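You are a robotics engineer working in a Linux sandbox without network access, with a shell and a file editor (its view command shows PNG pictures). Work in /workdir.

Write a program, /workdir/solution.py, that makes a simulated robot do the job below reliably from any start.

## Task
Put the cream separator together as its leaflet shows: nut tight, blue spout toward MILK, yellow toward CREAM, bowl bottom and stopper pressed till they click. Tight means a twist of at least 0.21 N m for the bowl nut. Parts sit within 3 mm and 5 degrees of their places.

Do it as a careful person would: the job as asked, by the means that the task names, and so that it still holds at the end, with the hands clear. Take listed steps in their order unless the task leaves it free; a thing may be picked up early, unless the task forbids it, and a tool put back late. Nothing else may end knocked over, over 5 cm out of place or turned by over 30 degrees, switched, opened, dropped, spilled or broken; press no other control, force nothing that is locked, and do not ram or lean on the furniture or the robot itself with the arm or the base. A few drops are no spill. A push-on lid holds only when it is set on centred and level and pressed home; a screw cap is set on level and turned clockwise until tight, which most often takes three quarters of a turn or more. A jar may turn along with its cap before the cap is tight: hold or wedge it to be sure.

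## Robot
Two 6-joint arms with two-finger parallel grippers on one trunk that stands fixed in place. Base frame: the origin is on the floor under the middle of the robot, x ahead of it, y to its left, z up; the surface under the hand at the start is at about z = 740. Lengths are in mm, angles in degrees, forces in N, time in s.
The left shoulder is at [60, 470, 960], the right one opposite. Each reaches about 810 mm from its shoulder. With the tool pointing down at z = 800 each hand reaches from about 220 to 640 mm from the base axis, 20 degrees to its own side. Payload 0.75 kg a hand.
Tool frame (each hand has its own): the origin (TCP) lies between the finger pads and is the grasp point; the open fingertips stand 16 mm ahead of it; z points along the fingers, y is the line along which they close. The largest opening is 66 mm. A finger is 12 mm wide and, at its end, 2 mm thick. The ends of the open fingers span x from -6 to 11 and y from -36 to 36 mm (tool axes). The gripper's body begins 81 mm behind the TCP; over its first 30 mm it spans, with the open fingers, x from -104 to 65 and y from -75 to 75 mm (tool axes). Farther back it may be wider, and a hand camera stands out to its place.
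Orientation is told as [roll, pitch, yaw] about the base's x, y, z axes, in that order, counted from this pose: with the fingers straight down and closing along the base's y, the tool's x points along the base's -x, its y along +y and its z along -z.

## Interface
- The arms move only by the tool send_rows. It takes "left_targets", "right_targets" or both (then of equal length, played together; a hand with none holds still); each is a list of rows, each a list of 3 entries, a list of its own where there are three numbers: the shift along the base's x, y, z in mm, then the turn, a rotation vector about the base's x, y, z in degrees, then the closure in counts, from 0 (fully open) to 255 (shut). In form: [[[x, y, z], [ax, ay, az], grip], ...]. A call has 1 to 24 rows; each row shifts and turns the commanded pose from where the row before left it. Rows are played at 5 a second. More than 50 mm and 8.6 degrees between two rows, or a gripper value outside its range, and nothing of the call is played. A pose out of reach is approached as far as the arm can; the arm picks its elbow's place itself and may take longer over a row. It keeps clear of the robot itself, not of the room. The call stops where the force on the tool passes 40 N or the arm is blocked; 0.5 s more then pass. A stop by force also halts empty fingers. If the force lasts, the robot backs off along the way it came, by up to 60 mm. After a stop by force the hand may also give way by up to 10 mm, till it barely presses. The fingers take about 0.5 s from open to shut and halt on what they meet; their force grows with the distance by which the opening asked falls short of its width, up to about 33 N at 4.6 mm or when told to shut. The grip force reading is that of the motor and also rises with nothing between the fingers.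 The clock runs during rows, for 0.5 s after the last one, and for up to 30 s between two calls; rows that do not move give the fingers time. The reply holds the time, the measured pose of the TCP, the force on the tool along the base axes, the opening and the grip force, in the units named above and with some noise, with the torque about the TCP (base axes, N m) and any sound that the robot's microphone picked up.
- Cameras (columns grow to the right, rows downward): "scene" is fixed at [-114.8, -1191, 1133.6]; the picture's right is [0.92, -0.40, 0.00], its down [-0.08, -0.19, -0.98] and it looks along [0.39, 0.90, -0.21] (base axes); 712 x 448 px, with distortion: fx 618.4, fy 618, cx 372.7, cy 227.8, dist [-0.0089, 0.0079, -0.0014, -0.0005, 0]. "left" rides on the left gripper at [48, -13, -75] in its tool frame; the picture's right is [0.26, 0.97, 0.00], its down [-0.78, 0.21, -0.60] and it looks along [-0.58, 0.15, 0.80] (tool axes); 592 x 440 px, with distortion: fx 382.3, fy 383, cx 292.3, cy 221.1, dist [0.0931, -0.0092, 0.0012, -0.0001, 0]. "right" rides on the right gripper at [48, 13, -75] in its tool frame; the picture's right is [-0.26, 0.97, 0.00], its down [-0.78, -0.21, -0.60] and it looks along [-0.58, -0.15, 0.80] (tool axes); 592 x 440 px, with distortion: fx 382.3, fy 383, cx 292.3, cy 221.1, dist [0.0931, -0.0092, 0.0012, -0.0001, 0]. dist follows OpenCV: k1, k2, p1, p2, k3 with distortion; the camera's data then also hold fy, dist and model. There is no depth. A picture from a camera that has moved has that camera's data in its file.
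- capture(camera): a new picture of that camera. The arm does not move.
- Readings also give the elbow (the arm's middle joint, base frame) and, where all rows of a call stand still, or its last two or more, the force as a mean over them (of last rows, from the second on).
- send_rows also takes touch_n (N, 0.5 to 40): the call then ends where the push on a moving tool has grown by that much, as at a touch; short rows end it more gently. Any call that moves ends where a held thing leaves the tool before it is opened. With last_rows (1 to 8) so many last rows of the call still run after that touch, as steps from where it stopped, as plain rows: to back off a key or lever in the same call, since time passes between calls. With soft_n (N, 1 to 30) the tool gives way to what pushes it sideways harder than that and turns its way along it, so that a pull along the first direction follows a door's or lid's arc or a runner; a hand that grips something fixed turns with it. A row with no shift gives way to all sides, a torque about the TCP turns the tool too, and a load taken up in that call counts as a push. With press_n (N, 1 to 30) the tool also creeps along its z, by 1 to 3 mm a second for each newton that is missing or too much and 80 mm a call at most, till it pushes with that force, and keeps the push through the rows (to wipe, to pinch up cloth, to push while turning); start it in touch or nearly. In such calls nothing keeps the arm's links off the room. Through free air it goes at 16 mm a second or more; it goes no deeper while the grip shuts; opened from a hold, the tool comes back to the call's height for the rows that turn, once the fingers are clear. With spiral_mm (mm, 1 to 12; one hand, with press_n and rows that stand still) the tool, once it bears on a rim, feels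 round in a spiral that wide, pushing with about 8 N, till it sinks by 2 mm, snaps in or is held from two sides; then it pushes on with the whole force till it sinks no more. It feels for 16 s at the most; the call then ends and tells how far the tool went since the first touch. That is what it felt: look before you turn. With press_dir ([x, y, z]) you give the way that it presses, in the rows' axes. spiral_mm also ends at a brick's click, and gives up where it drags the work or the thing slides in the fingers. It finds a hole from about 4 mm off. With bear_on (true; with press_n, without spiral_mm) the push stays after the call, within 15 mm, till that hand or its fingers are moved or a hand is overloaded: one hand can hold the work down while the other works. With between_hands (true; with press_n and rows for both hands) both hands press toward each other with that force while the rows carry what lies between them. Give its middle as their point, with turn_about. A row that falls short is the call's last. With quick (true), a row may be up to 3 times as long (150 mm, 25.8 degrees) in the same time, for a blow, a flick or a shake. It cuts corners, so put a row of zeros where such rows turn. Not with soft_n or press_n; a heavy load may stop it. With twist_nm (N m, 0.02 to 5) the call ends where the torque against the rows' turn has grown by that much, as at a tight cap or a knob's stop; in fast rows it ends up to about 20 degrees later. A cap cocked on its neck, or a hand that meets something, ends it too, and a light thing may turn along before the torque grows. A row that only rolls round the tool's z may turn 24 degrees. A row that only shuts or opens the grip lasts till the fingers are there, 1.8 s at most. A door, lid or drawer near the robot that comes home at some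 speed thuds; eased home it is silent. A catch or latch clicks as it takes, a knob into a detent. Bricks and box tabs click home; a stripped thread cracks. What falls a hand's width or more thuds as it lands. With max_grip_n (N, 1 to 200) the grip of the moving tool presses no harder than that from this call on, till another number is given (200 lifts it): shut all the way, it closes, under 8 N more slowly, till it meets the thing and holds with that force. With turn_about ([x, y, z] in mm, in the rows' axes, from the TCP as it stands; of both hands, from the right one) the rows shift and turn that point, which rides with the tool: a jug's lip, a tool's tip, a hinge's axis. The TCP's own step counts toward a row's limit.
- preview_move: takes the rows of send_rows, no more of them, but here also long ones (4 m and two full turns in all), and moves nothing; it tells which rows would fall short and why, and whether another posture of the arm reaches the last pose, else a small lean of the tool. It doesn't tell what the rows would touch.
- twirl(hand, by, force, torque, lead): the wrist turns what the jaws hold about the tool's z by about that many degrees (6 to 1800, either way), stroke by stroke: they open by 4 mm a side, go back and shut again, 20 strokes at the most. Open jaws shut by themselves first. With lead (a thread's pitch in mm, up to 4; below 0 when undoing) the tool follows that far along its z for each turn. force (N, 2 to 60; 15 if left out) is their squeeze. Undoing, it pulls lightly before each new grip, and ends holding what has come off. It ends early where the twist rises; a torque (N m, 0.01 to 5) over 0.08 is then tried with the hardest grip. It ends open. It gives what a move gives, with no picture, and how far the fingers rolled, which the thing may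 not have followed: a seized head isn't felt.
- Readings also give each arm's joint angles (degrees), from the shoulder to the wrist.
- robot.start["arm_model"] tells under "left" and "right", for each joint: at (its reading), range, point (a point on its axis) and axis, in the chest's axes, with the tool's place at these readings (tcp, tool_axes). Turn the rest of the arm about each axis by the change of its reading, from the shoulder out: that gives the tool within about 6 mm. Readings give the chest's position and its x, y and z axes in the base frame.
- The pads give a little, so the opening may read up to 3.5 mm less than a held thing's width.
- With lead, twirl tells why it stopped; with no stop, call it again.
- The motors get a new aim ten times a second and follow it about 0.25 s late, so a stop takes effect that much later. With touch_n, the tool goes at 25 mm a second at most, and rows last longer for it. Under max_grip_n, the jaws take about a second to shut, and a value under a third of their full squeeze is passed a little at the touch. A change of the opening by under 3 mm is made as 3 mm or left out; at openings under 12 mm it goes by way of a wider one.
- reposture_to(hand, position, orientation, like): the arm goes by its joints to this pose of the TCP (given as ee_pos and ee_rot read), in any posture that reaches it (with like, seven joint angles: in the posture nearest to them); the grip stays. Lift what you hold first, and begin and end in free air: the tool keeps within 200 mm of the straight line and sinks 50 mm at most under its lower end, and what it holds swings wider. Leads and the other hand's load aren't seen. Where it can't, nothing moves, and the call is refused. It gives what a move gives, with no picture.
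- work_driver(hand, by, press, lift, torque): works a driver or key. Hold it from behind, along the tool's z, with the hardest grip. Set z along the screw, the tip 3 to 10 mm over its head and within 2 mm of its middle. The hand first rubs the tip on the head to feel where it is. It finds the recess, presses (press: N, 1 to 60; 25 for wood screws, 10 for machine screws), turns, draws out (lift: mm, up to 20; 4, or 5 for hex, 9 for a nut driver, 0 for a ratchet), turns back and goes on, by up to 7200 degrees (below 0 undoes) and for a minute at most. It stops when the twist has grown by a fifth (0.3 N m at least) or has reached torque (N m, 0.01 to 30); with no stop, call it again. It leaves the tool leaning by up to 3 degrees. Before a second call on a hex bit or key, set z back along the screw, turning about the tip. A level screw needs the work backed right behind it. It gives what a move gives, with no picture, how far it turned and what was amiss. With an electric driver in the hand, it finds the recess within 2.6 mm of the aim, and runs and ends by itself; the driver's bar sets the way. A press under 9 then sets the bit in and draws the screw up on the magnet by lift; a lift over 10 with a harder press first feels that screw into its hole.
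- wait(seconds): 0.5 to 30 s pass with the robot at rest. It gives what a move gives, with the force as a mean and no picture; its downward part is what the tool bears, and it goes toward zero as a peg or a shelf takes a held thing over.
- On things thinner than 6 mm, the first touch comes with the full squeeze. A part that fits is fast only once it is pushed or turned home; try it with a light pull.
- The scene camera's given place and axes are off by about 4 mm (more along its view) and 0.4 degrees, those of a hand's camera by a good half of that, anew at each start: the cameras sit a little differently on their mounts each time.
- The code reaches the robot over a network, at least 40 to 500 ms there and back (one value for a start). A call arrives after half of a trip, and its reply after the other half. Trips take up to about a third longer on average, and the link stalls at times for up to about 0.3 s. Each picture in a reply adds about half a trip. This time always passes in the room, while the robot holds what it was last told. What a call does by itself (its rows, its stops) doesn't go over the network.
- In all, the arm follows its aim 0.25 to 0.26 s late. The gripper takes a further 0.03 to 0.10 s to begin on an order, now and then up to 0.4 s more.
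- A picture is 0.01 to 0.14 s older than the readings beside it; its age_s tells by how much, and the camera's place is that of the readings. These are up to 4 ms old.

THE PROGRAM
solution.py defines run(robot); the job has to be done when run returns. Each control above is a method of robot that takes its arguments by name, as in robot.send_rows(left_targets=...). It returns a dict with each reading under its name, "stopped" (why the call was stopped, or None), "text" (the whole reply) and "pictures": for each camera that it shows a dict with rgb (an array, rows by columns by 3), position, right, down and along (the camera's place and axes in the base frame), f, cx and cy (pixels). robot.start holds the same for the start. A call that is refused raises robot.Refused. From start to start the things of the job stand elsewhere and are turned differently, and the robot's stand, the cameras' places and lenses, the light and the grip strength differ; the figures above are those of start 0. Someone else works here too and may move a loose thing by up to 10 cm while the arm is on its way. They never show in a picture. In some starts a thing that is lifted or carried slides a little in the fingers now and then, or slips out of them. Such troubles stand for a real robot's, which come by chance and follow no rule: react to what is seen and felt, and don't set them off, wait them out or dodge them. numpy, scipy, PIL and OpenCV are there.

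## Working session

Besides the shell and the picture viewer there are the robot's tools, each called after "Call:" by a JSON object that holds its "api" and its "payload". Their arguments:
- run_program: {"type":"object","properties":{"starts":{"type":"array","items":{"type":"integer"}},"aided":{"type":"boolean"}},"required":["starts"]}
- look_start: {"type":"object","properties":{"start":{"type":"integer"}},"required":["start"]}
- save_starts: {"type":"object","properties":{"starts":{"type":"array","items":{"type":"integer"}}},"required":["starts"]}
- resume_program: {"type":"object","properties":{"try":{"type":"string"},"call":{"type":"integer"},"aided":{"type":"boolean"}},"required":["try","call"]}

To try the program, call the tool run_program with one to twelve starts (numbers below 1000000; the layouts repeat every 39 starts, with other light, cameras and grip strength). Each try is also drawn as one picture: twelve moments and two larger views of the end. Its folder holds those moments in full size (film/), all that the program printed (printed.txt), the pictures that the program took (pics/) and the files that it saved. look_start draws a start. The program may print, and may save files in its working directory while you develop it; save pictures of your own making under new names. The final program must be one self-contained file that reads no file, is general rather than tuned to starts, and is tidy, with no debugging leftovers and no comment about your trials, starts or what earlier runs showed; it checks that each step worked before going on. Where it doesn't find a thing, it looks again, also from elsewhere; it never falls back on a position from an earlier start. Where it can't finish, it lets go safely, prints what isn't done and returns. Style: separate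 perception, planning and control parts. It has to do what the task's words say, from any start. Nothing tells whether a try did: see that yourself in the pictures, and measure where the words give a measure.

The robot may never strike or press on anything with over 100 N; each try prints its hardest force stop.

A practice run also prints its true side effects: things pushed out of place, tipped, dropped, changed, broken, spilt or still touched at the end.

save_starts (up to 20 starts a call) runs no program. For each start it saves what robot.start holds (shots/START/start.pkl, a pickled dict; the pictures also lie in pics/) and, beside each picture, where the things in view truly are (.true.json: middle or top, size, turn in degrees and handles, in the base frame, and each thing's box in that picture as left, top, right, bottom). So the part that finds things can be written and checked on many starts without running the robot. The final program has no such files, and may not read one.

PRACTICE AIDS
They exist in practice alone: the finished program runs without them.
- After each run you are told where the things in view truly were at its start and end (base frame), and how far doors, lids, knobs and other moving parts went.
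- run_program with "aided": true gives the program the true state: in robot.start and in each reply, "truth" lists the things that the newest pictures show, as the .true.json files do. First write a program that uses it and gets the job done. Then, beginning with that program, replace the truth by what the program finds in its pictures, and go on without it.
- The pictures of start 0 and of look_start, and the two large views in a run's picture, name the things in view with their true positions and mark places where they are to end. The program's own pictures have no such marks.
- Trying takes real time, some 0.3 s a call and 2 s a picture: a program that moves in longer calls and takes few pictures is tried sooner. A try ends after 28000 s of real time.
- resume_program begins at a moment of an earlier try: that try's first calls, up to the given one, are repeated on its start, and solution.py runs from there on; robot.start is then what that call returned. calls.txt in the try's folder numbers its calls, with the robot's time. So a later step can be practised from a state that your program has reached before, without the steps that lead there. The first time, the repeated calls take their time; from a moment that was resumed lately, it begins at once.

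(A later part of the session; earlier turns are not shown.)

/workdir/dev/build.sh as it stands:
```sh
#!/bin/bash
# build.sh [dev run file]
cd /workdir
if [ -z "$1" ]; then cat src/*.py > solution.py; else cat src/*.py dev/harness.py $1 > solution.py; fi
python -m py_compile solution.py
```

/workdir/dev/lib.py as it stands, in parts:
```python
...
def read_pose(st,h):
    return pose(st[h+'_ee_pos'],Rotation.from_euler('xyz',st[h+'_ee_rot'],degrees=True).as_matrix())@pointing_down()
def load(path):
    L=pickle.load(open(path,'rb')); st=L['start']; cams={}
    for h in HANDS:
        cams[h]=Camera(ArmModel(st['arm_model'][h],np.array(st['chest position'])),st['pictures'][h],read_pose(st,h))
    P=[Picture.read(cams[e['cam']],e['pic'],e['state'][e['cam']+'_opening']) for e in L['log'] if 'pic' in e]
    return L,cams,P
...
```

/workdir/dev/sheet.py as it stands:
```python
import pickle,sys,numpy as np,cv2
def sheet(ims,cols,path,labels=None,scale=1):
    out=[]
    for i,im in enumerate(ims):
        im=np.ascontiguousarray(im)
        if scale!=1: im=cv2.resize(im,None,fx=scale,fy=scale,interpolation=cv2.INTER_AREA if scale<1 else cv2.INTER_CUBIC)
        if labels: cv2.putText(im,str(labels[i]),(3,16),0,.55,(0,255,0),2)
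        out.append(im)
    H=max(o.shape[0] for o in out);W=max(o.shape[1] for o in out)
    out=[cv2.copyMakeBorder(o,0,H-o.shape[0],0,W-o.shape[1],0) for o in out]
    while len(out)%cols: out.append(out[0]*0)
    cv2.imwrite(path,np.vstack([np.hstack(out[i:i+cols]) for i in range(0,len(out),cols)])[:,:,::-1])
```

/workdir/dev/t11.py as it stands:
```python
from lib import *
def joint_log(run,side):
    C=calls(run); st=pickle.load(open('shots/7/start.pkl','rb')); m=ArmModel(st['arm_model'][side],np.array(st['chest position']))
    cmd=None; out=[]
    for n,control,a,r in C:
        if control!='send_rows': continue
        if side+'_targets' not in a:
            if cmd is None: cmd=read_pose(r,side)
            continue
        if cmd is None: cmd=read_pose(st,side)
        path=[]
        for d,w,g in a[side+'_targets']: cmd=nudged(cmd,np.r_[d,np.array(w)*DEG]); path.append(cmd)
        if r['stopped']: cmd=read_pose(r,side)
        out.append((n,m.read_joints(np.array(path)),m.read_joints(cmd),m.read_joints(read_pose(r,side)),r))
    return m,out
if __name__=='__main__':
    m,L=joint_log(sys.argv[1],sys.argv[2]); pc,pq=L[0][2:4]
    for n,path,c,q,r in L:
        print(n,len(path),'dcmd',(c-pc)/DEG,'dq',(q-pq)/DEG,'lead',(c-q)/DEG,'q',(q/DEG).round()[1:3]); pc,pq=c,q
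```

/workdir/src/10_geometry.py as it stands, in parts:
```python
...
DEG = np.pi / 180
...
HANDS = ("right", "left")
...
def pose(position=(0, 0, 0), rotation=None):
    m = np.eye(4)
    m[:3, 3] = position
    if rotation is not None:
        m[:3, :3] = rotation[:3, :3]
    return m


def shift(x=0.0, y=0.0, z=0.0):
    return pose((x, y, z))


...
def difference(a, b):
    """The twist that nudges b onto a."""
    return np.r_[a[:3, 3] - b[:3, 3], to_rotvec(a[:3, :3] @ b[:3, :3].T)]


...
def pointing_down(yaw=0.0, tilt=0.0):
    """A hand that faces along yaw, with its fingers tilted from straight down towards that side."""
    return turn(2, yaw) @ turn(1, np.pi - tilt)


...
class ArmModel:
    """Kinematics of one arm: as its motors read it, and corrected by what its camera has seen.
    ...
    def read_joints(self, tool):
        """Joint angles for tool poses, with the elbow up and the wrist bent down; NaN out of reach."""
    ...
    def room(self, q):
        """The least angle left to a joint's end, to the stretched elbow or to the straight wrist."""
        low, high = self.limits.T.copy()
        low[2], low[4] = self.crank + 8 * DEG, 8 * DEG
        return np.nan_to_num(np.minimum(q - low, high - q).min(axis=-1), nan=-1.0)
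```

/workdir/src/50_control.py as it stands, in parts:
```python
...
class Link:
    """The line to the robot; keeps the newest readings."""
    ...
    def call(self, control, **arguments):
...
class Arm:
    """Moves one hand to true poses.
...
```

```bash
cd /workdir; export OMP_NUM_THREADS=1; cat > dev/t12.py <<'E'
from lib import *
st=pickle.load(open('shots/7/start.pkl','rb')); m=ArmModel(st['arm_model']['right'],np.array(st['chest position']))
L=pickle.load(open(glob.glob('runs/010*')[0]+'/log.pkl','rb'))
np.set_printoptions(formatter={'float':lambda x:f'{x:5.2f}'})
a,b=map(int,sys.argv[1:3])
for tag,c,q,j,t,f,tq,p,r in L[a:b]:
    e=difference(m.read_pose(c),m.read_pose(q))/[1,1,1,DEG,DEG,DEG]
    print(f'{tag:6}',f'{t:5.1f}',c/DEG-(j+q/DEG)/2,e[:3],f)
E
python dev/t12.py 0 48; python dev/t12.py 48 156 | cut -c1-72
```

```text
step     3.6 [ 0.05  0.93  0.28  0.35 -0.12  0.27] [-2.29  0.33 -9.21] [0.2, 1.3, 1.2]
wait     4.7 [ 0.06  0.86  0.17  0.24 -0.08  0.24] [-1.89  0.33 -8.21] [-0.4, -0.3, 0.6]
wait     5.8 [ 0.06  0.83  0.19  0.24 -0.13  0.24] [-1.79  0.43 -8.01] [-0.4, 0.4, 0.6]
wait     8.4 [ 0.06  0.80  0.12  0.24 -0.18  0.24] [-1.59  0.53 -7.31] [0.7, -0.5, 0.5]
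zero     9.2 [ 0.06  0.77  0.15  0.24 -0.24  0.24] [-1.49  0.63 -7.21] [-1.5, 0.1, 0.5]
zero    10.6 [ 0.06  0.73  0.11  0.24 -0.20  0.24] [-1.29  0.63 -6.91] [-0.7, -0.1, 0.6]
step    11.4 [ 0.17  0.73  0.51  0.27 -0.30  0.27] [-3.46  0.49 -8.67] [0.3, 1.5, 0.5]
wait    12.5 [ 0.16  0.73  0.46  0.26 -0.30  0.27] [-3.06  0.69 -8.17] [0.4, 0.8, 0.2]
wait    13.6 [ 0.17  0.71  0.38  0.26 -0.31  0.28] [-2.86  0.99 -7.67] [0.2, 0.8, 1.1]
wait    16.2 [ 0.15  0.59  0.42  0.25 -0.47  0.25] [-2.16  0.99 -6.87] [-0.9, -0.4, 0.3]
zero    17.0 [ 0.16  0.54  0.41  0.25 -0.46  0.26] [-2.16  1.09 -6.77] [-1.2, -1.5, 0.0]
zero    18.4 [ 0.15  0.54  0.38  0.25 -0.48  0.25] [-2.06  1.09 -6.57] [-0.6, -1.4, 0.6]
step    19.2 [ 0.29  0.87 -0.06  0.13 -0.14  0.07] [-2.04  2.37 -7.19] [2.0, 1.6, 1.3]
wait    20.3 [ 0.28  0.89 -0.19  0.13 -0.08  0.07] [-1.74  2.47 -6.79] [1.0, 0.2, -0.2]
wait    21.4 [ 0.27  0.81 -0.08  0.13 -0.17  0.05] [-1.84  2.07 -6.59] [1.3, 0.6, 0.4]
wait    24.0 [ 0.26  0.82 -0.18  0.12 -0.17  0.04] [-1.34  2.27 -6.19] [1.2, 1.9, 0.8]
zero    24.8 [ 0.27  0.82 -0.20  0.12 -0.15  0.05] [-1.34  2.37 -6.09] [0.5, 0.2, 0.3]
zero    26.2 [ 0.26  0.83 -0.24  0.12 -0.12  0.04] [-1.14  2.37 -5.89] [-0.3, 0.3, 0.3]
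step    27.0 [ 0.16  1.00  0.03  0.14  0.11  0.05] [-2.54  0.29 -8.35] [-0.1, 0.4, 0.6]
wait    28.1 [ 0.13  1.05 -0.08  0.08  0.07 -0.02] [-1.54  0.49 -8.25] [0.6, 0.3, 1.3]
wait    29.2 [ 0.13  1.03 -0.12  0.13  0.04 -0.02] [-1.34  0.59 -7.95] [0.0, 0.7, -0.1]
wait    31.8 [ 0.13  0.94 -0.14  0.12 -0.00 -0.02] [-1.14  0.69 -7.15] [-0.4, -0.2, 0.2]
zero    32.6 [ 0.13  0.95 -0.21  0.12  0.01 -0.02] [-1.04  0.69 -7.05] [0.3, -0.1, 0.6]
zero    34.0 [ 0.08  0.92 -0.20  0.12 -0.02 -0.03] [-0.84  0.79 -6.75] [-0.4, -0.2, 0.4]
step    35.3 [ 0.04 -1.17 -0.52 -0.16 -0.54 -0.18] [ 4.04  2.43 13.11] [0.0, 1.4, -1.8]
wait    36.4 [ 0.03 -1.16 -0.26 -0.16 -0.52 -0.19] [ 3.14  1.63 11.71] [0.5, 0.6, -1.6]
wait    37.5 [ 0.03 -1.08 -0.25 -0.16 -0.50 -0.19] [ 2.94  1.53 11.21] [0.0, 1.0, -1.3]
wait    40.1 [ 0.05 -1.08 -0.08 -0.16 -0.58 -0.18] [ 2.34  1.43  9.91] [0.5, 0.7, -1.1]
zero    40.9 [ 0.05 -1.05 -0.10 -0.16 -0.54 -0.18] [ 2.24  1.33  9.61] [0.9, 0.8, -1.8]
zero    42.3 [ 0.05 -0.97 -0.08 -0.16 -0.48 -0.17] [ 2.14  1.33  9.41] [0.2, 0.8, -0.5]
step    43.1 [ 0.06 -0.97 -0.93 -0.22 -0.14 -0.14] [ 3.89  2.46 13.93] [-0.6, 0.5, -1.3]
wait    44.2 [ 0.06 -0.95 -0.87 -0.23 -0.17 -0.13] [ 3.59  2.36 12.93] [0.5, 0.5, -2.0]
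wait    45.3 [ 0.06 -0.89 -0.79 -0.18 -0.16 -0.13] [ 3.29  2.16 12.43] [1.8, 1.5, -1.6]
wait    47.9 [ 0.07 -0.80 -0.80 -0.18 -0.04 -0.12] [ 2.89  2.06 11.73] [1.7, 1.7, -0.5]
zero    48.7 [ 0.07 -0.80 -0.76 -0.18 -0.08 -0.12] [ 2.79  2.06 11.43] [1.2, 0.9, -1.0]
zero    50.1 [ 0.07 -0.78 -0.70 -0.18 -0.06 -0.13] [ 2.69  1.86 10.83] [0.5, 1.5, -0.9]
step    50.9 [-0.14 -0.88 -0.91 -0.15  0.05  0.08] [ 3.96  0.61 13.10] [0.4, 0.4, -1.2]
wait    52.0 [-0.12 -0.86 -0.91 -0.15  0.07  0.10] [ 3.66  0.71 12.60] [0.4, 0.4, -1.8]
wait    53.1 [-0.08 -0.84 -0.86 -0.10  0.07  0.08] [ 3.66  0.91 12.40] [0.8, 1.5, -0.6]
wait    55.7 [-0.08 -0.77 -0.79 -0.10  0.07  0.03] [ 3.06  0.61 11.20] [1.9, 0.9, 0.0]
zero    56.5 [-0.08 -0.78 -0.75 -0.05  0.04  0.04] [ 2.96  0.61 10.90] [1.6, 0.4, -1.6]
zero    57.9 [-0.07 -0.71 -0.70 -0.05  0.07  0.05] [ 2.66  0.61 10.60] [1.1, 1.1, -0.3]
step    58.7 [-0.25 -0.98 -0.61  0.08 -0.19 -0.13] [ 3.49  0.11 12.42] [0.0, 0.3, -1.6]
wait    59.8 [-0.24 -0.98 -0.50  0.08 -0.25 -0.12] [ 3.29  0.21 11.92] [-0.6, 0.4, -1.2]
wait    60.9 [-0.23 -0.96 -0.49  0.13 -0.23 -0.12] [ 3.09  0.11 11.42] [1.0, 0.4, -1.2]
wait    63.5 [-0.24 -0.88 -0.40  0.13 -0.25 -0.12] [ 2.99 -0.09 10.42] [0.3, 0.6, -1.4]
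zero    64.3 [-0.24 -0.86 -0.42  0.13 -0.21 -0.13] [ 2.89 -0.19 10.12] [-0.4, 0.0, -2.0]
zero    65.7 [-0.23 -0.86 -0.30  0.13 -0.27 -0.11] [ 2.69 -0.09  9.52] [0.3, 0.9, -0.8]
big0    66.5 [-0.04 -0.78 -0.38 -0.04  0.03  0.13] [ 1.38  0.47  9.22] [
one0    67.3 [ 0.06 -0.79 -0.35 -0.04 -0.09  0.13] [ 1.04  1.40  9.02] [
one0    68.1 [ 0.15 -0.75 -0.39 -0.04 -0.09  0.12] [ 0.59  1.94  8.72] [
one0    68.9 [ 0.24 -0.74 -0.26 -0.04 -0.14  0.07] [-0.16  2.37  8.52] [
one0    69.7 [ 0.13 -0.71 -0.29  0.02 -0.14 -0.04] [ 0.60  1.70  8.32] [
one0    70.5 [ 0.07 -0.70 -0.18  0.02 -0.16 -0.05] [ 0.45  1.33  7.52] [
one0    71.3 [ 0.04 -0.68 -0.21  0.02 -0.14 -0.09] [ 0.90  0.96  7.62] [
one0    72.1 [ 0.13 -0.69 -0.18  0.02 -0.17 -0.05] [ 0.45  1.49  7.32] [
one0    72.9 [ 0.06 -0.64 -0.25  0.02 -0.09 -0.07] [ 0.69  1.22  7.22] [
big0    73.7 [-0.03 -0.68 -0.03  0.02 -0.23 -0.10] [ 0.81  0.38  6.62] [
one0    74.5 [-0.13 -0.66 -0.03  0.02 -0.20 -0.05] [ 1.13 -0.48  6.22] [
one0    75.3 [-0.23 -0.67  0.02  0.01 -0.23 -0.01] [ 1.64 -1.43  5.92] [
one0    76.1 [-0.34 -0.68  0.10  0.06 -0.26  0.02] [ 1.95 -2.09  5.72] [
one0    76.9 [-0.44 -0.68  0.11  0.17 -0.42 -0.13] [ 2.46 -2.25  5.62] [
one0    77.7 [-0.36 -0.66  0.10  0.17 -0.42 -0.15] [ 2.27 -1.71  5.42] [
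one0    78.5 [-0.45 -0.66  0.14  0.17 -0.46 -0.15] [ 2.68 -2.47  5.12] [
one0    79.3 [-0.36 -0.62  0.21  0.17 -0.47 -0.10] [ 2.18 -1.83  5.02] [
one0    80.2 [-0.34 -0.58  0.16  0.16 -0.42  0.07] [ 1.99 -1.59  4.72] [
big1    81.0 [-0.18  0.81 -0.11  0.14 -0.04  0.03] [ 1.10 -1.15 -6.69] [
one1    81.8 [-0.16  0.73 -0.10  0.09 -0.07  0.15] [ 0.97 -0.77 -6.20] [
one1    82.6 [-0.15  0.83 -0.12  0.04 -0.04  0.13] [ 1.03 -0.79 -6.91] [
one1    83.4 [-0.10  0.64 -0.13 -0.01 -0.09  0.23] [ 1.10 -0.72 -5.12] [
one1    84.2 [-0.05  0.52 -0.09 -0.06 -0.12  0.28] [ 0.76 -0.44 -4.34] [
one1    85.0 [-0.05  0.62 -0.09 -0.06 -0.11  0.28] [ 0.72 -0.47 -5.15] [
one1    85.8 [-0.08  0.60 -0.08  0.09 -0.11  0.23] [ 0.48 -0.39 -5.06] [
one1    86.6 [-0.08  0.70 -0.09  0.09 -0.09  0.23] [ 0.44 -0.42 -5.77] [
one1    87.5 [-0.06  0.63 -0.10  0.05 -0.12  0.11] [ 0.59 -0.25 -5.29] [
big1    88.5 [-0.06 -1.36  0.35 -0.02 -0.58  0.12] [ 0.90 -0.08 10.71] [
one1    89.3 [-0.06 -1.28  0.36 -0.02 -0.42  0.11] [ 0.50 -0.48 10.02] [
one1    90.1 [-0.06 -1.38  0.38 -0.02 -0.43  0.11] [ 0.51 -0.48 10.74] [
one1    90.9 [-0.06 -1.47  0.39 -0.02 -0.45  0.11] [ 0.51 -0.48 11.45] [
one1    91.7 [-0.07 -1.57  0.44 -0.02 -0.75  0.11] [ 1.11 -0.18 11.86] [
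one1    92.5 [-0.06 -1.08  0.35  0.07 -0.45  0.16] [ 0.20 -0.28  7.78] [
one1    93.3 [-0.05 -1.08  0.28  0.06 -0.38  0.16] [ 0.20 -0.18  8.59] [
one1    94.2 [-0.06 -1.18  0.30  0.06 -0.40  0.16] [ 0.19 -0.29  9.31] [
one1    95.0 [-0.06 -1.30  0.36  0.07 -0.64  0.16] [ 0.59  0.01 10.02] [
big2    95.8 [-0.05 -0.91  0.53  0.05 -0.25  0.17] [-0.91 -0.93  5.48] [
one2    96.7 [-0.05 -0.86  0.46 -0.04 -0.33  0.13] [-0.06 -0.76  5.34] [
one2    97.5 [-0.05 -0.86  0.38 -0.04 -0.31  0.13] [-0.02 -0.69  5.50] [
one2    98.2 [-0.05 -0.85  0.47 -0.04 -0.32  0.13] [-0.27 -0.93  4.87] [
one2    99.1 [-0.06 -0.81  0.59 -0.04 -0.37  0.12] [-0.43 -1.06  4.43] [
one2    99.9 [-0.05 -0.80  0.49  0.01 -0.33  0.14] [-0.38 -0.80  4.69] [
one2   100.7 [-0.05 -0.76  0.45  0.06 -0.22  0.17] [-0.54 -0.63  4.46] [
one2   101.5 [-0.06 -0.75  0.18  0.07 -0.12  0.16] [ 0.00 -0.37  5.52] [
one2   102.3 [-0.06 -0.75  0.20 -0.03 -0.23  0.12] [ 0.45 -0.51  5.48] [
big2   103.1 [-0.08 -0.80 -0.37 -0.01 -0.46  0.10] [ 3.04  0.96  9.55] [
one2   103.9 [-0.08 -0.79 -0.48 -0.01 -0.42  0.10] [ 3.17  1.08  9.80] [
one2   104.7 [-0.08 -0.76 -0.01 -0.02 -0.51  0.10] [ 2.01  0.20  6.96] [
one2   105.5 [-0.07 -0.76 -0.08 -0.02 -0.55  0.10] [ 2.24  0.42  7.22] [
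one2   106.3 [-0.05 -0.76  0.20 -0.03 -0.73  0.12] [ 1.67  0.44  5.78] [
one2   107.1 [-0.06 -0.77  0.20 -0.03 -0.77  0.12] [ 1.90  0.56  6.04] [
one2   108.0 [-0.06 -0.72  0.36 -0.03 -0.93  0.11] [ 1.93  0.38  4.50] [
one2   108.8 [-0.07 -0.68  0.30 -0.03 -0.95  0.11] [ 2.16  0.49  4.96] [
one2   109.6 [-0.06 -0.64  0.14 -0.03 -0.89  0.11] [ 2.49  0.71  5.32] [
big3   110.5 [-0.05 -0.67  0.17  0.22 -0.57 -0.05] [ 0.87  0.76  5.40] [
one3   111.3 [-0.07 -0.66  0.17  0.27 -0.58 -0.06] [ 0.88  0.85  5.31] [
one3   112.1 [-0.07 -0.66  0.17  0.37 -0.59 -0.06] [ 0.70  1.13  5.23] [
one3   112.9 [-0.05 -0.65  0.21  0.12 -0.63 -0.06] [ 1.11  0.52  4.75] [
one3   113.7 [-0.05 -0.65  0.22  0.22 -0.65 -0.06] [ 0.92  0.80  4.57] [
one3   114.5 [-0.05 -0.56  0.16  0.32 -0.58 -0.06] [ 0.74  1.09  4.49] [
one3   115.3 [-0.05 -0.56  0.17  0.37 -0.58 -0.06] [ 0.55  1.37  4.42] [
one3   116.1 [-0.06 -0.56  0.18  0.17 -0.60 -0.04] [ 1.06  0.56  4.34] [
one3   116.9 [-0.06 -0.56  0.19  0.27 -0.60 -0.05] [ 0.88  0.84  4.26] [
big3   117.9 [-0.06 -0.54  0.15 -0.13 -0.31 -0.14] [ 0.99 -0.61  4.04] [
one3   118.7 [-0.07 -0.53  0.14 -0.13 -0.21 -0.16] [ 0.87 -0.90  3.94] [
one3   119.5 [-0.07 -0.52  0.15 -0.23 -0.27 -0.16] [ 1.06 -1.18  3.83] [
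one3   120.3 [-0.07 -0.47  0.15 -0.33 -0.28 -0.16] [ 1.25 -1.47  3.73] [
one3   121.1 [-0.07 -0.45  0.14 -0.43 -0.28 -0.16] [ 1.54 -1.65  3.53] [
one3   121.9 [-0.07 -0.46  0.17 -0.53 -0.30 -0.16] [ 1.62 -1.94  3.42] [
one3   122.7 [-0.06 -0.48  0.25  0.17 -0.45 -0.24] [ 0.61  0.38  3.52] [
one3   123.5 [-0.06 -0.48  0.27  0.07 -0.52 -0.24] [ 0.80  0.09  3.32] [
one3   124.3 [-0.06 -0.44  0.20  0.02 -0.45 -0.24] [ 0.99 -0.19  3.22] [
big4   125.1 [-0.07 -0.47  0.29  0.06 -0.30 -0.25] [ 0.10 -0.63  2.68] [
one4   125.9 [-0.07 -0.45  0.27  0.06 -0.20 -0.25] [-0.09 -0.72  2.56] [
one4   126.7 [-0.07 -0.45  0.27  0.06 -0.10 -0.25] [-0.38 -0.91  2.54] [
one4   127.5 [-0.07 -0.39  0.11  0.06  0.00 -0.25] [-0.27 -0.80  3.02] [
one4   128.4 [-0.08 -0.41  0.20  0.07 -0.42 -0.26] [ 0.84 -0.20  2.90] [
one4   129.2 [-0.08 -0.40  0.20  0.07 -0.33 -0.26] [ 0.55 -0.39  2.78] [
one4   129.9 [-0.08 -0.39  0.18  0.07 -0.22 -0.26] [ 0.36 -0.48  2.76] [
one4   130.8 [-0.08 -0.40  0.21  0.07 -0.19 -0.26] [ 0.26 -0.57  2.64] [
one4   131.6 [-0.13 -0.39  0.20  0.07 -0.14 -0.26] [ 0.07 -0.76  2.53] [
big4   132.5 [-0.13 -0.40  0.54  0.14 -1.17 -0.21] [ 1.77  0.58  1.02] [
one4   133.3 [-0.14 -0.36  0.52  0.18 -1.00 -0.23] [ 1.46  0.47  0.85] [
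one4   134.1 [-0.14 -0.37  0.56  0.18 -1.12 -0.23] [ 1.65  0.56  0.79] [
one4   134.9 [-0.13 -0.35  0.30  0.18 -0.43 -0.22] [ 0.34 -0.14  1.43] [
one4   135.7 [-0.13 -0.36  0.23  0.18 -0.55 -0.23] [ 0.93  0.15  1.86] [
one4   136.5 [-0.13 -0.35  0.22  0.18 -0.65 -0.22] [ 1.22  0.44  1.90] [
one4   137.3 [-0.13 -0.36  0.24  0.18 -0.76 -0.23] [ 1.51  0.53  1.84] [
one4   138.1 [-0.13 -0.37  0.31  0.18 -0.87 -0.23] [ 1.70  0.72  1.78] [
one4   138.9 [-0.13 -0.35  0.27  0.17 -0.56 -0.22] [ 0.99  0.21  1.72] [
big5   139.7 [-0.12 -0.29  0.26  0.16 -0.46  0.19] [ 0.79  0.11  1.62] [
one5   140.5 [-0.13 -0.29  0.27  0.16 -0.46  0.23] [ 0.79  0.01  1.62] [
one5   141.3 [-0.13 -0.29  0.28  0.16 -0.47  0.33] [ 0.79  0.01  1.52] [
one5   142.1 [-0.13 -0.29  0.28  0.12 -0.47  0.25] [ 0.89 -0.19  1.52] [
one5   142.9 [-0.13 -0.29  0.29  0.12 -0.53  0.30] [ 0.89 -0.19  1.42] [
one5   143.9 [-0.13 -0.25  0.23  0.12 -0.46  0.40] [ 0.89 -0.19  1.32] [
one5   144.7 [-0.13 -0.25  0.22  0.03 -0.45  0.31] [ 0.99 -0.39  1.42] [
one5   145.5 [-0.12 -0.26  0.25  0.03 -0.47  0.41] [ 0.89 -0.39  1.32] [
one5   146.3 [-0.13 -0.26  0.26  0.04 -0.48  0.35] [ 0.89 -0.39  1.22] [
big5   147.1 [-0.13 -0.27  0.25  0.07 -0.42 -0.41] [ 0.79 -0.29  1.32] [
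one5   147.9 [-0.13 -0.27  0.25  0.07 -0.42 -0.46] [ 0.79 -0.29  1.32] [
one5   148.7 [-0.13 -0.27  0.25  0.07 -0.42 -0.56] [ 0.79 -0.29  1.32] [
one5   149.5 [-0.13 -0.26  0.25 -0.06 -0.43 -0.20] [ 1.19 -0.79  1.22] [
one5   150.3 [-0.14 -0.26  0.25 -0.05 -0.43 -0.36] [ 1.19 -0.79  1.22] [
one5   151.1 [-0.14 -0.26  0.25 -0.05 -0.43 -0.46] [ 1.19 -0.79  1.22] [
one5   151.9 [-0.12 -0.23  0.20 -0.07 -0.36 -0.23] [ 0.99 -0.69  1.22] [
one5   152.7 [-0.14 -0.24  0.15 -0.02 -0.25 -0.36] [ 0.69 -0.89  1.22] [
one5   153.4 [-0.14 -0.24  0.15 -0.02 -0.20 -0.41] [ 0.69 -0.89  1.22] [
```

```bash
cd /workdir; export OMP_NUM_THREADS=1; cat > dev/t12.py <<'E'
from t11 import *
st=pickle.load(open('shots/7/start.pkl','rb'))
print(st['right_ee_pos'],st['right_ee_rot'],st['left_ee_pos'],st['left_ee_rot'])
m,L=joint_log('010','right')
for n,path,c,q,r in L[::25]: print(r['time_s'],r['left_ee_pos'],r['left_ee_rot'],r['left_joint angles'])
np.set_printoptions(formatter={'float':lambda x:f'{x:5.2f}'})
for n,path,c,q,r in L[-66:]:
    e=difference(m.read_pose(c),m.read_pose(q))/[1,1,1,DEG,DEG,DEG]
    print(n,(c-q)/DEG,e,np.array(r['right_ee_pos']))
for s in range(12):
    st=pickle.load(open(f'shots/{s}/start.pkl','rb'))
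    print(st['right_ee_pos'],st['right_ee_rot'],st['left_ee_pos'],st['left_ee_rot'])
E
python dev/t12.py
```

```text
[295.1, -194.7, 1089.2] [-0.7, 0.5, 0.2] [342.3, 85.2, 1040.5] [0.7, 0.5, -0.2]
2.4 [342.3, 85.3, 1040.6] [0.7, 0.5, -0.2] [53.7, 25.3, 0.0, 58.0, 0.0, 97.5, 53.5]
66.5 [342.3, 85.3, 1040.6] [0.8, 0.5, -0.2] [53.7, 25.4, 0.0, 57.9, 0.0, 97.6, 53.5]
86.6 [342.3, 85.3, 1040.6] [0.8, 0.5, -0.2] [53.7, 25.4, 0.0, 57.9, 0.0, 97.6, 53.5]
107.1 [342.3, 85.3, 1040.6] [0.8, 0.5, -0.2] [53.7, 25.4, 0.0, 57.9, 0.0, 97.6, 53.5]
127.5 [342.3, 85.3, 1040.6] [0.8, 0.5, -0.2] [53.7, 25.4, 0.0, 57.9, 0.0, 97.6, 53.5]
147.9 [342.3, 85.3, 1040.6] [0.8, 0.5, -0.2] [53.7, 25.4, 0.0, 57.9, 0.0, 97.6, 53.5]
167.9 [342.3, 85.3, 1040.6] [0.8, 0.5, -0.2] [53.7, 25.4, 0.0, 57.9, 0.0, 97.6, 53.5]
188.2 [342.3, 85.3, 1040.6] [0.8, 0.5, -0.2] [53.7, 25.4, 0.0, 57.9, 0.0, 97.6, 53.5]
158 [ 0.27  0.48 -1.64 -0.67  0.69  0.04] [ 2.83  2.13  4.43 -0.31 -0.75  0.24] [519.50 -182.10 965.60]
159 [ 0.24  0.35 -1.28 -0.68  0.55  0.10] [ 2.33  1.33  3.63 -0.37 -0.67  0.14] [520.50 -181.30 966.40]
160 [ 0.21  0.32 -1.17 -0.68  0.48  0.08] [ 2.33  1.03  3.43 -0.37 -0.67  0.14] [521.00 -181.00 966.60]
161 [ 0.18  0.47 -1.38 -0.67  0.54  0.05] [ 2.93  1.13  3.13 -0.37 -0.67  0.14] [520.90 -181.10 966.90]
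162 [ 0.15  0.26 -1.07 -0.68  0.44  0.12] [ 2.43  0.43  3.43 -0.37 -0.67  0.04] [521.90 -180.40 966.60]
163 [ 0.13  0.35 -1.22 -0.68  0.49  0.09] [ 2.83  0.43  3.33 -0.37 -0.67  0.04] [522.00 -180.40 966.70]
164 [ 0.18  0.40 -1.27 -0.68  0.49  0.14] [ 2.73  0.93  3.13 -0.37 -0.67  0.04] [522.60 -180.90 966.90]
165 [ 0.13  0.26 -1.04 -0.68  0.40  0.09] [ 2.53  0.23  3.23 -0.37 -0.67  0.04] [523.30 -180.20 966.80]
166 [ 0.10  0.35 -1.18 -0.67  0.46  0.06] [ 2.93  0.23  3.13 -0.37 -0.67  0.04] [523.40 -180.20 966.90]
167 [ 0.08  0.45 -1.33 -0.67  0.51  0.04] [ 3.33  0.23  3.03 -0.37 -0.67  0.04] [523.50 -180.20 967.00]
168 [ 0.06  0.54 -1.50 -0.67  0.58  0.02] [ 3.73  0.23  3.03 -0.37 -0.67  0.04] [523.60 -180.20 967.00]
169 [ 0.24 -1.43 -0.09 -0.89  0.06  0.48] [ 0.53 -0.67 13.73  0.11 -1.68 -0.17] [501.80 -179.30 956.30]
170 [ 0.27 -1.07 -0.69 -0.89  0.30  0.42] [ 1.63  0.43 13.63  0.11 -1.68 -0.07] [500.20 -180.40 956.40]
171 [ 0.30 -1.17 -0.51 -0.89  0.21  0.45] [ 1.13  0.43 13.53  0.11 -1.68 -0.07] [500.20 -180.40 956.50]
172 [ 0.32 -1.18 -0.44 -0.88  0.06  0.37] [ 1.23  0.73 13.33  0.16 -1.77  0.03] [499.60 -180.70 956.70]
173 [ 0.35 -1.17 -0.42 -0.88  0.03  0.39] [ 1.13  0.93 13.13  0.16 -1.77  0.03] [499.20 -180.90 956.90]
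174 [ 0.38 -1.19 -0.38 -0.89  0.11  0.43] [ 0.63  0.93 13.03  0.11 -1.68  0.03] [499.20 -180.90 957.00]
175 [ 0.41 -1.25 -0.25 -0.90  0.05  0.46] [ 0.23  1.03 12.93  0.11 -1.68  0.03] [499.10 -181.00 957.10]
176 [ 0.44 -1.29 -0.13 -0.90 -0.04  0.49] [-0.07  1.13 12.63  0.11 -1.68  0.03] [498.90 -181.10 957.40]
177 [ 0.44 -1.36 -0.01 -0.90 -0.10  0.49] [-0.27  0.93 12.53  0.11 -1.68  0.03] [498.60 -180.90 957.50]
178 [ 0.46 -1.25 -0.07 -0.90 -0.14  0.52] [-0.07  1.33 11.93  0.11 -1.68  0.03] [497.90 -181.30 958.10]
179 [ 0.47 -1.19 -0.20 -0.91 -0.07  0.53] [ 0.13  1.53 12.03  0.11 -1.68  0.03] [497.20 -181.50 958.00]
180 [ 0.17  0.72 -1.85 -0.95  0.81  0.48] [ 4.33  1.03  3.43 -0.53 -0.79 -0.28] [493.00 -156.00 966.60]
181 [ 0.15  0.62 -1.60 -0.83  0.65  0.35] [ 3.83  1.03  2.93 -0.45 -0.73 -0.17] [493.50 -155.50 967.10]
182 [ 0.20  0.61 -1.54 -0.84  0.61  0.40] [ 3.53  1.33  2.73 -0.45 -0.73 -0.17] [493.80 -155.30 967.30]
183 [ 0.26  0.61 -1.50 -0.85  0.57  0.46] [ 3.23  1.73  2.53 -0.45 -0.73 -0.17] [494.10 -155.20 967.50]
184 [ 0.30  0.69 -1.62 -0.84  0.61  0.39] [ 3.23  2.23  2.43 -0.45 -0.73 -0.07] [494.10 -155.20 967.60]
185 [ 0.33  0.56 -1.57 -0.83  0.69  0.33] [ 2.63  2.23  3.33 -0.45 -0.73  0.03] [494.70 -154.70 966.70]
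186 [ 0.38  0.64 -1.68 -0.85  0.73  0.48] [ 2.63  2.73  3.23 -0.45 -0.73 -0.07] [494.70 -154.70 966.80]
187 [ 0.38  0.59 -1.56 -0.84  0.65  0.37] [ 2.43  2.63  3.03 -0.45 -0.73  0.03] [494.90 -154.10 967.00]
188 [ 0.35  0.51 -1.37 -0.83  0.54  0.34] [ 2.33  2.23  2.73 -0.45 -0.73  0.03] [495.00 -153.20 967.30]
189 [ 0.40  0.57 -1.45 -0.84  0.57  0.39] [ 2.23  2.73  2.63 -0.45 -0.73  0.03] [495.10 -153.20 967.40]
190 [ 0.39  0.52 -1.34 -0.84  0.50  0.38] [ 2.13  2.53  2.43 -0.45 -0.73  0.03] [495.20 -152.50 967.60]
191 [ 0.25 -1.48  0.27 -0.66 -0.24 -0.05] [-0.27 -0.17 12.23  0.26 -1.57  0.35] [497.60 -174.80 957.80]
192 [ 0.21 -1.45  0.17 -0.66 -0.27  0.02] [ 0.33 -0.17 12.53  0.32 -1.65  0.25] [497.00 -175.30 957.50]
193 [ 0.13 -1.26 -0.15 -0.68 -0.13  0.14] [ 1.43 -0.37 12.53  0.33 -1.65  0.05] [495.90 -175.60 957.50]
194 [ 0.09 -1.29 -0.08 -0.67 -0.17  0.09] [ 1.53 -0.77 12.43  0.33 -1.65  0.05] [495.80 -175.70 957.60]
195 [ 0.04 -1.33 -0.01 -0.66 -0.21  0.05] [ 1.63 -1.17 12.33  0.33 -1.65  0.05] [495.70 -175.80 957.70]
196 [ 0.10 -1.27 -0.04 -0.67 -0.23  0.10] [ 1.53 -0.67 12.03  0.33 -1.65  0.05] [495.80 -176.80 958.00]
197 [ 0.14 -1.17 -0.30 -0.67  0.02  0.15] [ 1.43 -0.27 12.43  0.27 -1.57  0.05] [495.90 -177.70 957.60]
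198 [ 0.09 -1.23 -0.18 -0.67 -0.04  0.10] [ 1.43 -0.77 12.33  0.27 -1.57  0.05] [495.90 -177.70 957.70]
199 [ 0.14 -1.21 -0.31 -0.67  0.07  0.15] [ 1.33 -0.37 12.83  0.27 -1.57  0.05] [496.00 -178.60 957.20]
200 [ 0.09 -1.28 -0.20 -0.67  0.03  0.10] [ 1.33 -0.87 12.83  0.27 -1.57  0.05] [496.00 -178.60 957.20]
201 [ 0.10 -1.20 -0.20 -0.67  0.05  0.11] [ 1.23 -0.87 12.13  0.21 -1.49  0.05] [496.10 -179.10 957.90]
202 [ 0.18 -1.28 -1.06 -0.65  0.39  0.14] [ 1.83  0.53 17.53  0.56 -1.98  0.05] [495.50 -180.50 977.50]
203 [ 0.20 -1.28 -0.98 -0.65  0.31  0.15] [ 1.73  0.63 17.13  0.56 -1.98  0.05] [495.60 -180.60 978.40]
204 [ 0.17 -1.26 -0.89 -0.65  0.30  0.12] [ 1.63  0.23 16.43  0.50 -1.90  0.05] [495.70 -180.20 979.60]
205 [ 0.20 -1.16 -1.00 -0.66  0.41  0.15] [ 1.53  0.43 16.13  0.44 -1.81  0.05] [495.80 -180.40 980.40]
206 [ 0.20 -1.15 -0.85 -0.66  0.25  0.15] [ 1.53  0.43 15.23  0.44 -1.81  0.05] [495.80 -180.40 981.80]
207 [ 0.20 -1.17 -0.84 -0.66  0.26  0.15] [ 1.43  0.43 15.33  0.44 -1.81  0.05] [495.90 -180.40 982.20]
208 [ 0.19 -1.09 -1.01 -0.66  0.45  0.14] [ 1.43  0.33 15.53  0.38 -1.73  0.05] [495.90 -180.30 982.50]
209 [ 0.20 -1.06 -1.11 -0.66  0.52  0.15] [ 1.53  0.43 15.73  0.38 -1.73  0.05] [495.80 -180.40 982.80]
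210 [ 0.21 -1.06 -1.15 -0.66  0.55  0.16] [ 1.43  0.53 15.93  0.38 -1.73  0.05] [495.90 -180.50 983.10]
211 [ 0.22 -1.12 -0.77 -0.66  0.14  0.17] [ 1.43  0.63 14.53  0.44 -1.81  0.05] [495.90 -180.60 985.00]
212 [ 0.22 -1.07 -0.89 -0.66  0.30  0.16] [ 1.33  0.53 14.63  0.38 -1.73  0.05] [496.00 -180.50 985.40]
213 [ 0.20 -0.82 -0.00 -0.68 -0.23  0.20] [ 0.83 -0.07  7.63  0.04 -1.24  0.05] [496.50 -179.90 967.40]
214 [ 0.20 -0.75 -0.17 -0.69 -0.03  0.20] [ 0.83 -0.07  7.83 -0.02 -1.16  0.04] [496.50 -179.90 966.70]
215 [ 0.20 -0.71 -0.16 -0.69 -0.08  0.21] [ 0.93  0.03  7.43 -0.02 -1.16  0.04] [496.40 -180.00 966.60]
216 [ 0.20 -0.73 -0.02 -0.68 -0.20  0.10] [ 0.83 -0.07  6.93 -0.02 -1.16  0.14] [496.50 -179.90 966.60]
217 [ 0.21 -0.71  0.02 -0.68 -0.26  0.11] [ 0.83  0.03  6.53 -0.02 -1.16  0.14] [496.50 -180.00 966.50]
218 [ 0.20 -0.67 -0.10 -0.68 -0.09  0.11] [ 0.73 -0.07  6.73 -0.08 -1.08  0.14] [496.60 -179.90 965.80]
219 [ 0.20 -0.62 -0.12 -0.68 -0.02  0.11] [ 0.63 -0.17  6.33 -0.14 -1.00  0.14] [496.70 -179.80 965.70]
220 [ 0.22 -0.67 -0.48 -0.68  0.19  0.12] [ 1.13  0.33  8.73 -0.02 -1.16  0.14] [496.20 -180.30 962.80]
221 [ 0.23 -0.64 -0.42 -0.68  0.11  0.14] [ 1.13  0.43  8.23 -0.02 -1.16  0.14] [496.20 -180.40 962.80]
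222 [ 0.22 -0.62 -0.37 -0.68  0.04  0.13] [ 1.23  0.43  7.73 -0.02 -1.16  0.14] [496.10 -180.40 962.80]
223 [ 0.26 -0.63 -0.25 -0.79 -0.07  0.20] [ 1.13  0.43  7.23 -0.10 -1.22  0.13] [496.20 -180.40 962.80]
[341.5, -86.9, 1017.5] [-0.8, 0.5, 0.3] [365.6, 201.9, 1041.0] [0.6, 0.7, -0.2]
[335.8, -106.4, 985.5] [-0.6, 0.5, 0.3] [307.1, 175.3, 1074.7] [0.6, 0.6, -0.1]
[295.2, -195.0, 1107.1] [-0.6, 0.4, 0.2] [286.2, 34.9, 1051.1] [0.9, 0.4, -0.3]
[321.1, -146.3, 1013.5] [-0.6, 0.5, 0.2] [328.2, 130.6, 1036.9] [0.7, 0.5, -0.2]
[411.6, -286.4, 1040.4] [-0.3, 0.7, 0.1] [279.2, 71.2, 1069.3] [0.7, 0.6, -0.2]
[356.1, -217.8, 1059.4] [-0.6, 0.6, 0.1] [277.2, 80.6, 1067.4] [0.8, 0.4, -0.2]
[329.9, -124.0, 984.8] [-0.8, 0.6, 0.2] [266.5, 112.4, 1088.3] [0.9, 0.4, -0.2]
[295.1, -194.7, 1089.2] [-0.7, 0.5, 0.2] [342.3, 85.2, 1040.5] [0.7, 0.5, -0.2]
[340.0, -94.6, 1014.6] [-0.8, 0.5, 0.2] [367.0, 198.6, 1011.0] [0.6, 0.6, -0.2]
[316.2, -156.5, 1023.5] [-0.7, 0.6, 0.1] [336.4, 105.6, 1013.2] [0.8, 0.6, -0.3]
[314.5, -160.9, 1088.9] [-0.7, 0.5, 0.2] [339.4, 95.4, 1032.7] [0.8, 0.6, -0.2]
[362.8, -343.2, 1099.3] [-0.3, 0.6, 0.1] [349.0, 49.6, 1028.6] [0.8, 0.5, -0.3]
```

```bash
cd /workdir; export OMP_NUM_THREADS=1
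cat > dev/e6.py <<'E'

def run(robot):
    link=Link(robot); log=[]; rng=np.random.default_rng(int(abs(robot.start['left_ee_pos'][0])*10))
    for side in HANDS:
        a=Arm(link,side); m=a.model; sg=1 if side=='left' else -1
        C=pose(a.read_pose()[:3,3],pointing_down())
        def go(tag,new,n=None,**k):
            nonlocal C
            q0,q1=m.read_joints(C),m.read_joints(new)
            d=difference(new,C)
            n=n or int(max(np.linalg.norm(d[:3])/25,np.abs(q1-q0).max()/(5*DEG),np.linalg.norm(d[3:])/(5*DEG)))+1
            T=m.read_pose(np.linspace(q0,q1,n+1)); T[0]=C; T[-1]=new; rows=[]
            for x,y in zip(T,T[1:]):
                d=difference(y,x); rows.append([d[:3].tolist(),(d[3:]/DEG).tolist(),0])
            for i in range(0,len(rows),24): r=link.call('send_rows',**{side+'_targets':rows[i:i+24]},**k)
            C=new; log.append((side,tag,C.copy(),a.read_pose(),r['time_s'],r[side+'_ft_force'],r['stopped']))
        log.append((side,'start',C.copy(),a.read_pose(),0,None,None))
        for k in range(7):
            while True:
                b=rng.uniform(-20,50)*DEG*-sg; r=rng.uniform(280,680); tilt=rng.uniform(-10,40)*DEG
                P=pose(m.shoulder*[1,1,0]+[r*np.cos(b),r*np.sin(b),rng.uniform(900,1000)],pointing_down(b+rng.uniform(-30,30)*DEG,tilt))
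                if m.room(m.read_joints(P))>14*DEG and 280<P[0,3]<540: break
            go('far',P)
            for v in ([0,0,-1],[0,0,1],[np.cos(b),np.sin(b),0],[-np.cos(b),-np.sin(b),0]):
                for s in (14,4,4): go(f's{s}',shift(*np.array(v)*s)@C)
            for v in (1,-1):
                for s in (3,.6,.6): go(f'j{s}',m.read_pose(m.read_joints(C)+v*s*DEG*np.array([1,0,0,1,1,1])))
        go('far',pose(m.shoulder+[250,60*sg,10],pointing_down()))
    pickle.dump(log,open('log.pkl','wb'))
E
dev/build.sh dev/e6.py
```

```text
(no output)
```

Call:
{"api": "run_program", "payload": {"starts": [7,12,25,33]}}

```text
start 7: the program ran to its end; ended at 256 s after 268 calls; force stops 0; side effects: none; picture: runs/011_start7/film.png
truly, at the start (base frame, mm): rubber ring middle [305.0, 159.0, 751.0], turned -97.0 degrees; steel disc middle [389.0, 23.0, 751.0], turned 34.0 degrees; steel disc middle [436.0, 121.0, 751.0], turned -89.0 degrees; steel disc middle [431.0, 274.0, 751.0], turned -90.0 degrees; brass top disc middle [556.0, 271.0, 751.0], turned -93.0 degrees; bowl hood middle [545.0, 144.0, 772.0], turned -95.0 degrees; blue milk spout middle [284.0, -279.0, 772.0], turned 99.0 degrees; yellow cream spout middle [430.0, -284.0, 766.0], turned -90.0 degrees; float chamber middle [412.0, -467.0, 759.0], turned 177.0 degrees; orange float middle [555.0, -245.0, 752.0], turned 1.0 degrees; milk can middle [601.0, -457.0, 779.0], turned -135.0 degrees; bowl bottom middle [279.0, 7.0, 786.0], turned -86.0 degrees; bowl nut middle [564.0, -22.0, 747.0], turned 139.0 degrees; can stopper middle [477.0, 7.0, 751.0], turned -135.0 degrees; ring rest middle [305.0, 159.0, 744.0], turned -97.0 degrees; stopper holder middle [260.0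, -100.0, 751.0], turned -90.0 degrees
truly, at the end (base frame, mm): rubber ring middle [305.0, 159.0, 751.0], turned -97.0 degrees; steel disc middle [389.0, 23.0, 751.0], turned 34.0 degrees; steel disc middle [436.0, 121.0, 751.0], turned -89.0 degrees; steel disc middle [431.0, 274.0, 751.0], turned -90.0 degrees; brass top disc middle [556.0, 271.0, 751.0], turned -93.0 degrees; bowl hood middle [545.0, 144.0, 772.0], turned -95.0 degrees; blue milk spout middle [284.0, -279.0, 772.0], turned 99.0 degrees; yellow cream spout middle [430.0, -284.0, 766.0], turned -90.0 degrees; float chamber middle [412.0, -467.0, 759.0], turned 177.0 degrees; orange float middle [555.0, -245.0, 752.0], turned 1.0 degrees; milk can middle [601.0, -457.0, 779.0], turned -135.0 degrees; bowl bottom middle [279.0, 7.0, 786.0], turned -86.0 degrees; bowl nut middle [564.0, -22.0, 747.0], turned 139.0 degrees; can stopper middle [477.0, 7.0, 751.0], turned -135.0 degrees; ring rest middle [305.0, 159.0, 744.0], turned -97.0 degrees

start 12: the program ran to its end; ended at 316 s after 268 calls; force stops 0; side effects: none; picture: runs/011_start12/film.png
truly, at the start (base frame, mm): rubber ring middle [296.0, 105.0, 751.0], turned -119.0 degrees; steel disc middle [649.0, 123.0, 751.0], turned 7.0 degrees; steel disc middle [437.0, 145.0, 751.0], turned -15.0 degrees; steel disc middle [305.0, 239.0, 751.0], turned 97.0 degrees; brass top disc middle [563.0, 195.0, 751.0], turned -91.0 degrees; bowl hood middle [509.0, -71.0, 772.0], turned 48.0 degrees; blue milk spout middle [260.0, -300.0, 772.0], turned 88.0 degrees; yellow cream spout middle [417.0, -304.0, 766.0], turned -85.0 degrees; float chamber middle [272.0, -495.0, 759.0], turned -99.0 degrees;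 orange float middle [553.0, -351.0, 752.0], turned -150.0 degrees; milk can middle [512.0, -518.0, 779.0], turned 86.0 degrees; bowl bottom middle [352.0, -46.0, 786.0], turned -136.0 degrees; bowl nut middle [664.0, 236.0, 747.0], turned 90.0 degrees; can stopper middle [555.0, -237.0, 750.0], turned -49.0 degrees; ring rest middle [296.0, 105.0, 744.0], turned -119.0 degrees; stopper holder middle [260.0, -150.0, 751.0], turned -90.0 degrees
truly, at the end (base frame, mm): rubber ring middle [296.0, 105.0, 751.0], turned -119.0 degrees; steel disc middle [649.0, 123.0, 751.0], turned 7.0 degrees; steel disc middle [437.0, 145.0, 751.0], turned -15.0 degrees; steel disc middle [305.0, 239.0, 751.0], turned 97.0 degrees; brass top disc middle [563.0, 195.0, 751.0], turned -91.0 degrees; bowl hood middle [509.0, -71.0, 772.0], turned 48.0 degrees; blue milk spout middle [260.0, -300.0, 772.0], turned 88.0 degrees; yellow cream spout middle [417.0, -304.0, 766.0], turned -85.0 degrees; float chamber middle [272.0, -495.0, 759.0], turned -99.0 degrees; orange float middle [553.0, -351.0, 752.0], turned -150.0 degrees; milk can middle [512.0, -518.0, 779.0], turned 86.0 degrees; bowl bottom middle [352.0, -46.0, 786.0], turned -136.0 degrees; bowl nut middle [664.0, 236.0, 747.0], turned 90.0 degrees; can stopper middle [555.0, -237.0, 750.0], turned -49.0 degrees; stopper holder middle [260.0, -150.0, 751.0], turned -90.0 degrees

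start 25: the program ran to its end; ended at 335 s after 268 calls; force stops 0; side effects: none; picture: runs/011_start25/film.png
truly, at the start (base frame, mm): rubber ring middle [338.0, 104.0, 751.0], turned -73.0 degrees; steel disc middle [445.0, -24.0, 751.0], turned 20.0 degrees; steel disc middle [500.0, 117.0, 751.0], turned -95.0 degrees; steel disc middle [476.0, 225.0, 751.0], turned 131.0 degrees; brass top disc middle [653.0, 148.0, 751.0], turned -22.0 degrees; bowl hood middle [573.0, 3.0, 772.0], turned -67.0 degrees; blue milk spout middle [342.0, -316.0, 772.0], turned 90.0 degrees; yellow cream spout middle [506.0, -317.0, 766.0], turned -106.0 degrees; float chamber middle [390.0, -513.0, 759.0], turned 147.0 degrees; orange float middle [609.0, -167.0, 752.0], turned 120.0 degrees; milk can middle [718.0, -465.0, 779.0], turned -20.0 degrees; bowl bottom middle [303.0, -21.0, 786.0], turned -89.0 degrees; bowl nut middle [626.0, -94.0, 747.0], turned 111.0 degrees; can stopper middle [537.0, -133.0, 754.0], turned 97.0 degrees; ring rest middle [338.0, 104.0, 744.0], turned -73.0 degrees; stopper holder middle [310.0, -150.0, 751.0], turned -90.0 degrees
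truly, at the end (base frame, mm): rubber ring middle [338.0, 104.0, 751.0], turned -73.0 degrees; steel disc middle [445.0, -24.0, 751.0], turned 20.0 degrees; steel disc middle [500.0, 117.0, 751.0], turned -95.0 degrees; steel disc middle [476.0, 225.0, 751.0], turned 131.0 degrees; brass top disc middle [653.0, 148.0, 751.0], turned -22.0 degrees; bowl hood middle [573.0, 3.0, 772.0], turned -67.0 degrees; blue milk spout middle [342.0, -316.0, 772.0], turned 90.0 degrees; yellow cream spout middle [506.0, -317.0, 766.0], turned -106.0 degrees; float chamber middle [390.0, -513.0, 759.0], turned 147.0 degrees; milk can middle [718.0, -465.0, 779.0], turned -20.0 degrees; bowl bottom middle [303.0, -21.0, 786.0], turned -89.0 degrees; can stopper middle [537.0, -133.0, 754.0], turned 97.0 degrees; stopper holder middle [310.0, -150.0, 751.0], turned -90.0 degrees

start 33: the program ran to its end; ended at 248 s after 268 calls; force stops 0; side effects: none; picture: runs/011_start33/film.png
truly, at the start (base frame, mm): rubber ring middle [309.0, 94.0, 751.0], turned -95.0 degrees; steel disc middle [522.0, 90.0, 751.0], turned 129.0 degrees; steel disc middle [398.0, 217.0, 751.0], turned 6.0 degrees; steel disc middle [258.0, 233.0, 751.0], turned -165.0 degrees; brass top disc middle [601.0, 227.0, 751.0], turned -154.0 degrees; bowl hood middle [561.0, -193.0, 772.0], turned 97.0 degrees; blue milk spout middle [268.0, -356.0, 772.0], turned 89.0 degrees; yellow cream spout middle [408.0, -364.0, 766.0], turned -86.0 degrees; float chamber middle [390.0, -537.0, 759.0], turned -152.0 degrees; orange float middle [554.0, -306.0, 752.0], turned -15.0 degrees; milk can middle [586.0, -471.0, 779.0], turned -96.0 degrees; bowl bottom middle [359.0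, -41.0, 786.0], turned -63.0 degrees; bowl nut middle [467.0, -84.0, 747.0], turned -136.0 degrees; can stopper middle [242.0, -226.0, 750.0], turned -56.0 degrees; ring rest middle [309.0, 94.0, 744.0], turned -95.0 degrees; stopper holder middle [260.0, -150.0, 751.0], turned -90.0 degrees
truly, at the end (base frame, mm): rubber ring middle [309.0, 94.0, 751.0], turned -95.0 degrees; steel disc middle [522.0, 90.0, 751.0], turned 129.0 degrees; steel disc middle [398.0, 217.0, 751.0], turned 6.0 degrees; steel disc middle [258.0, 233.0, 751.0], turned -165.0 degrees; brass top disc middle [601.0, 227.0, 751.0], turned -154.0 degrees; yellow cream spout middle [408.0, -364.0, 766.0], turned -86.0 degrees; float chamber middle [390.0, -537.0, 759.0], turned -152.0 degrees; milk can middle [586.0, -471.0, 779.0], turned -96.0 degrees; bowl bottom middle [359.0, -41.0, 786.0], turned -63.0 degrees; bowl nut middle [467.0, -84.0, 747.0], turned -136.0 degrees; can stopper middle [242.0, -226.0, 750.0], turned -56.0 degrees; stopper holder middle [260.0, -150.0, 751.0], turned -90.0 degrees
```

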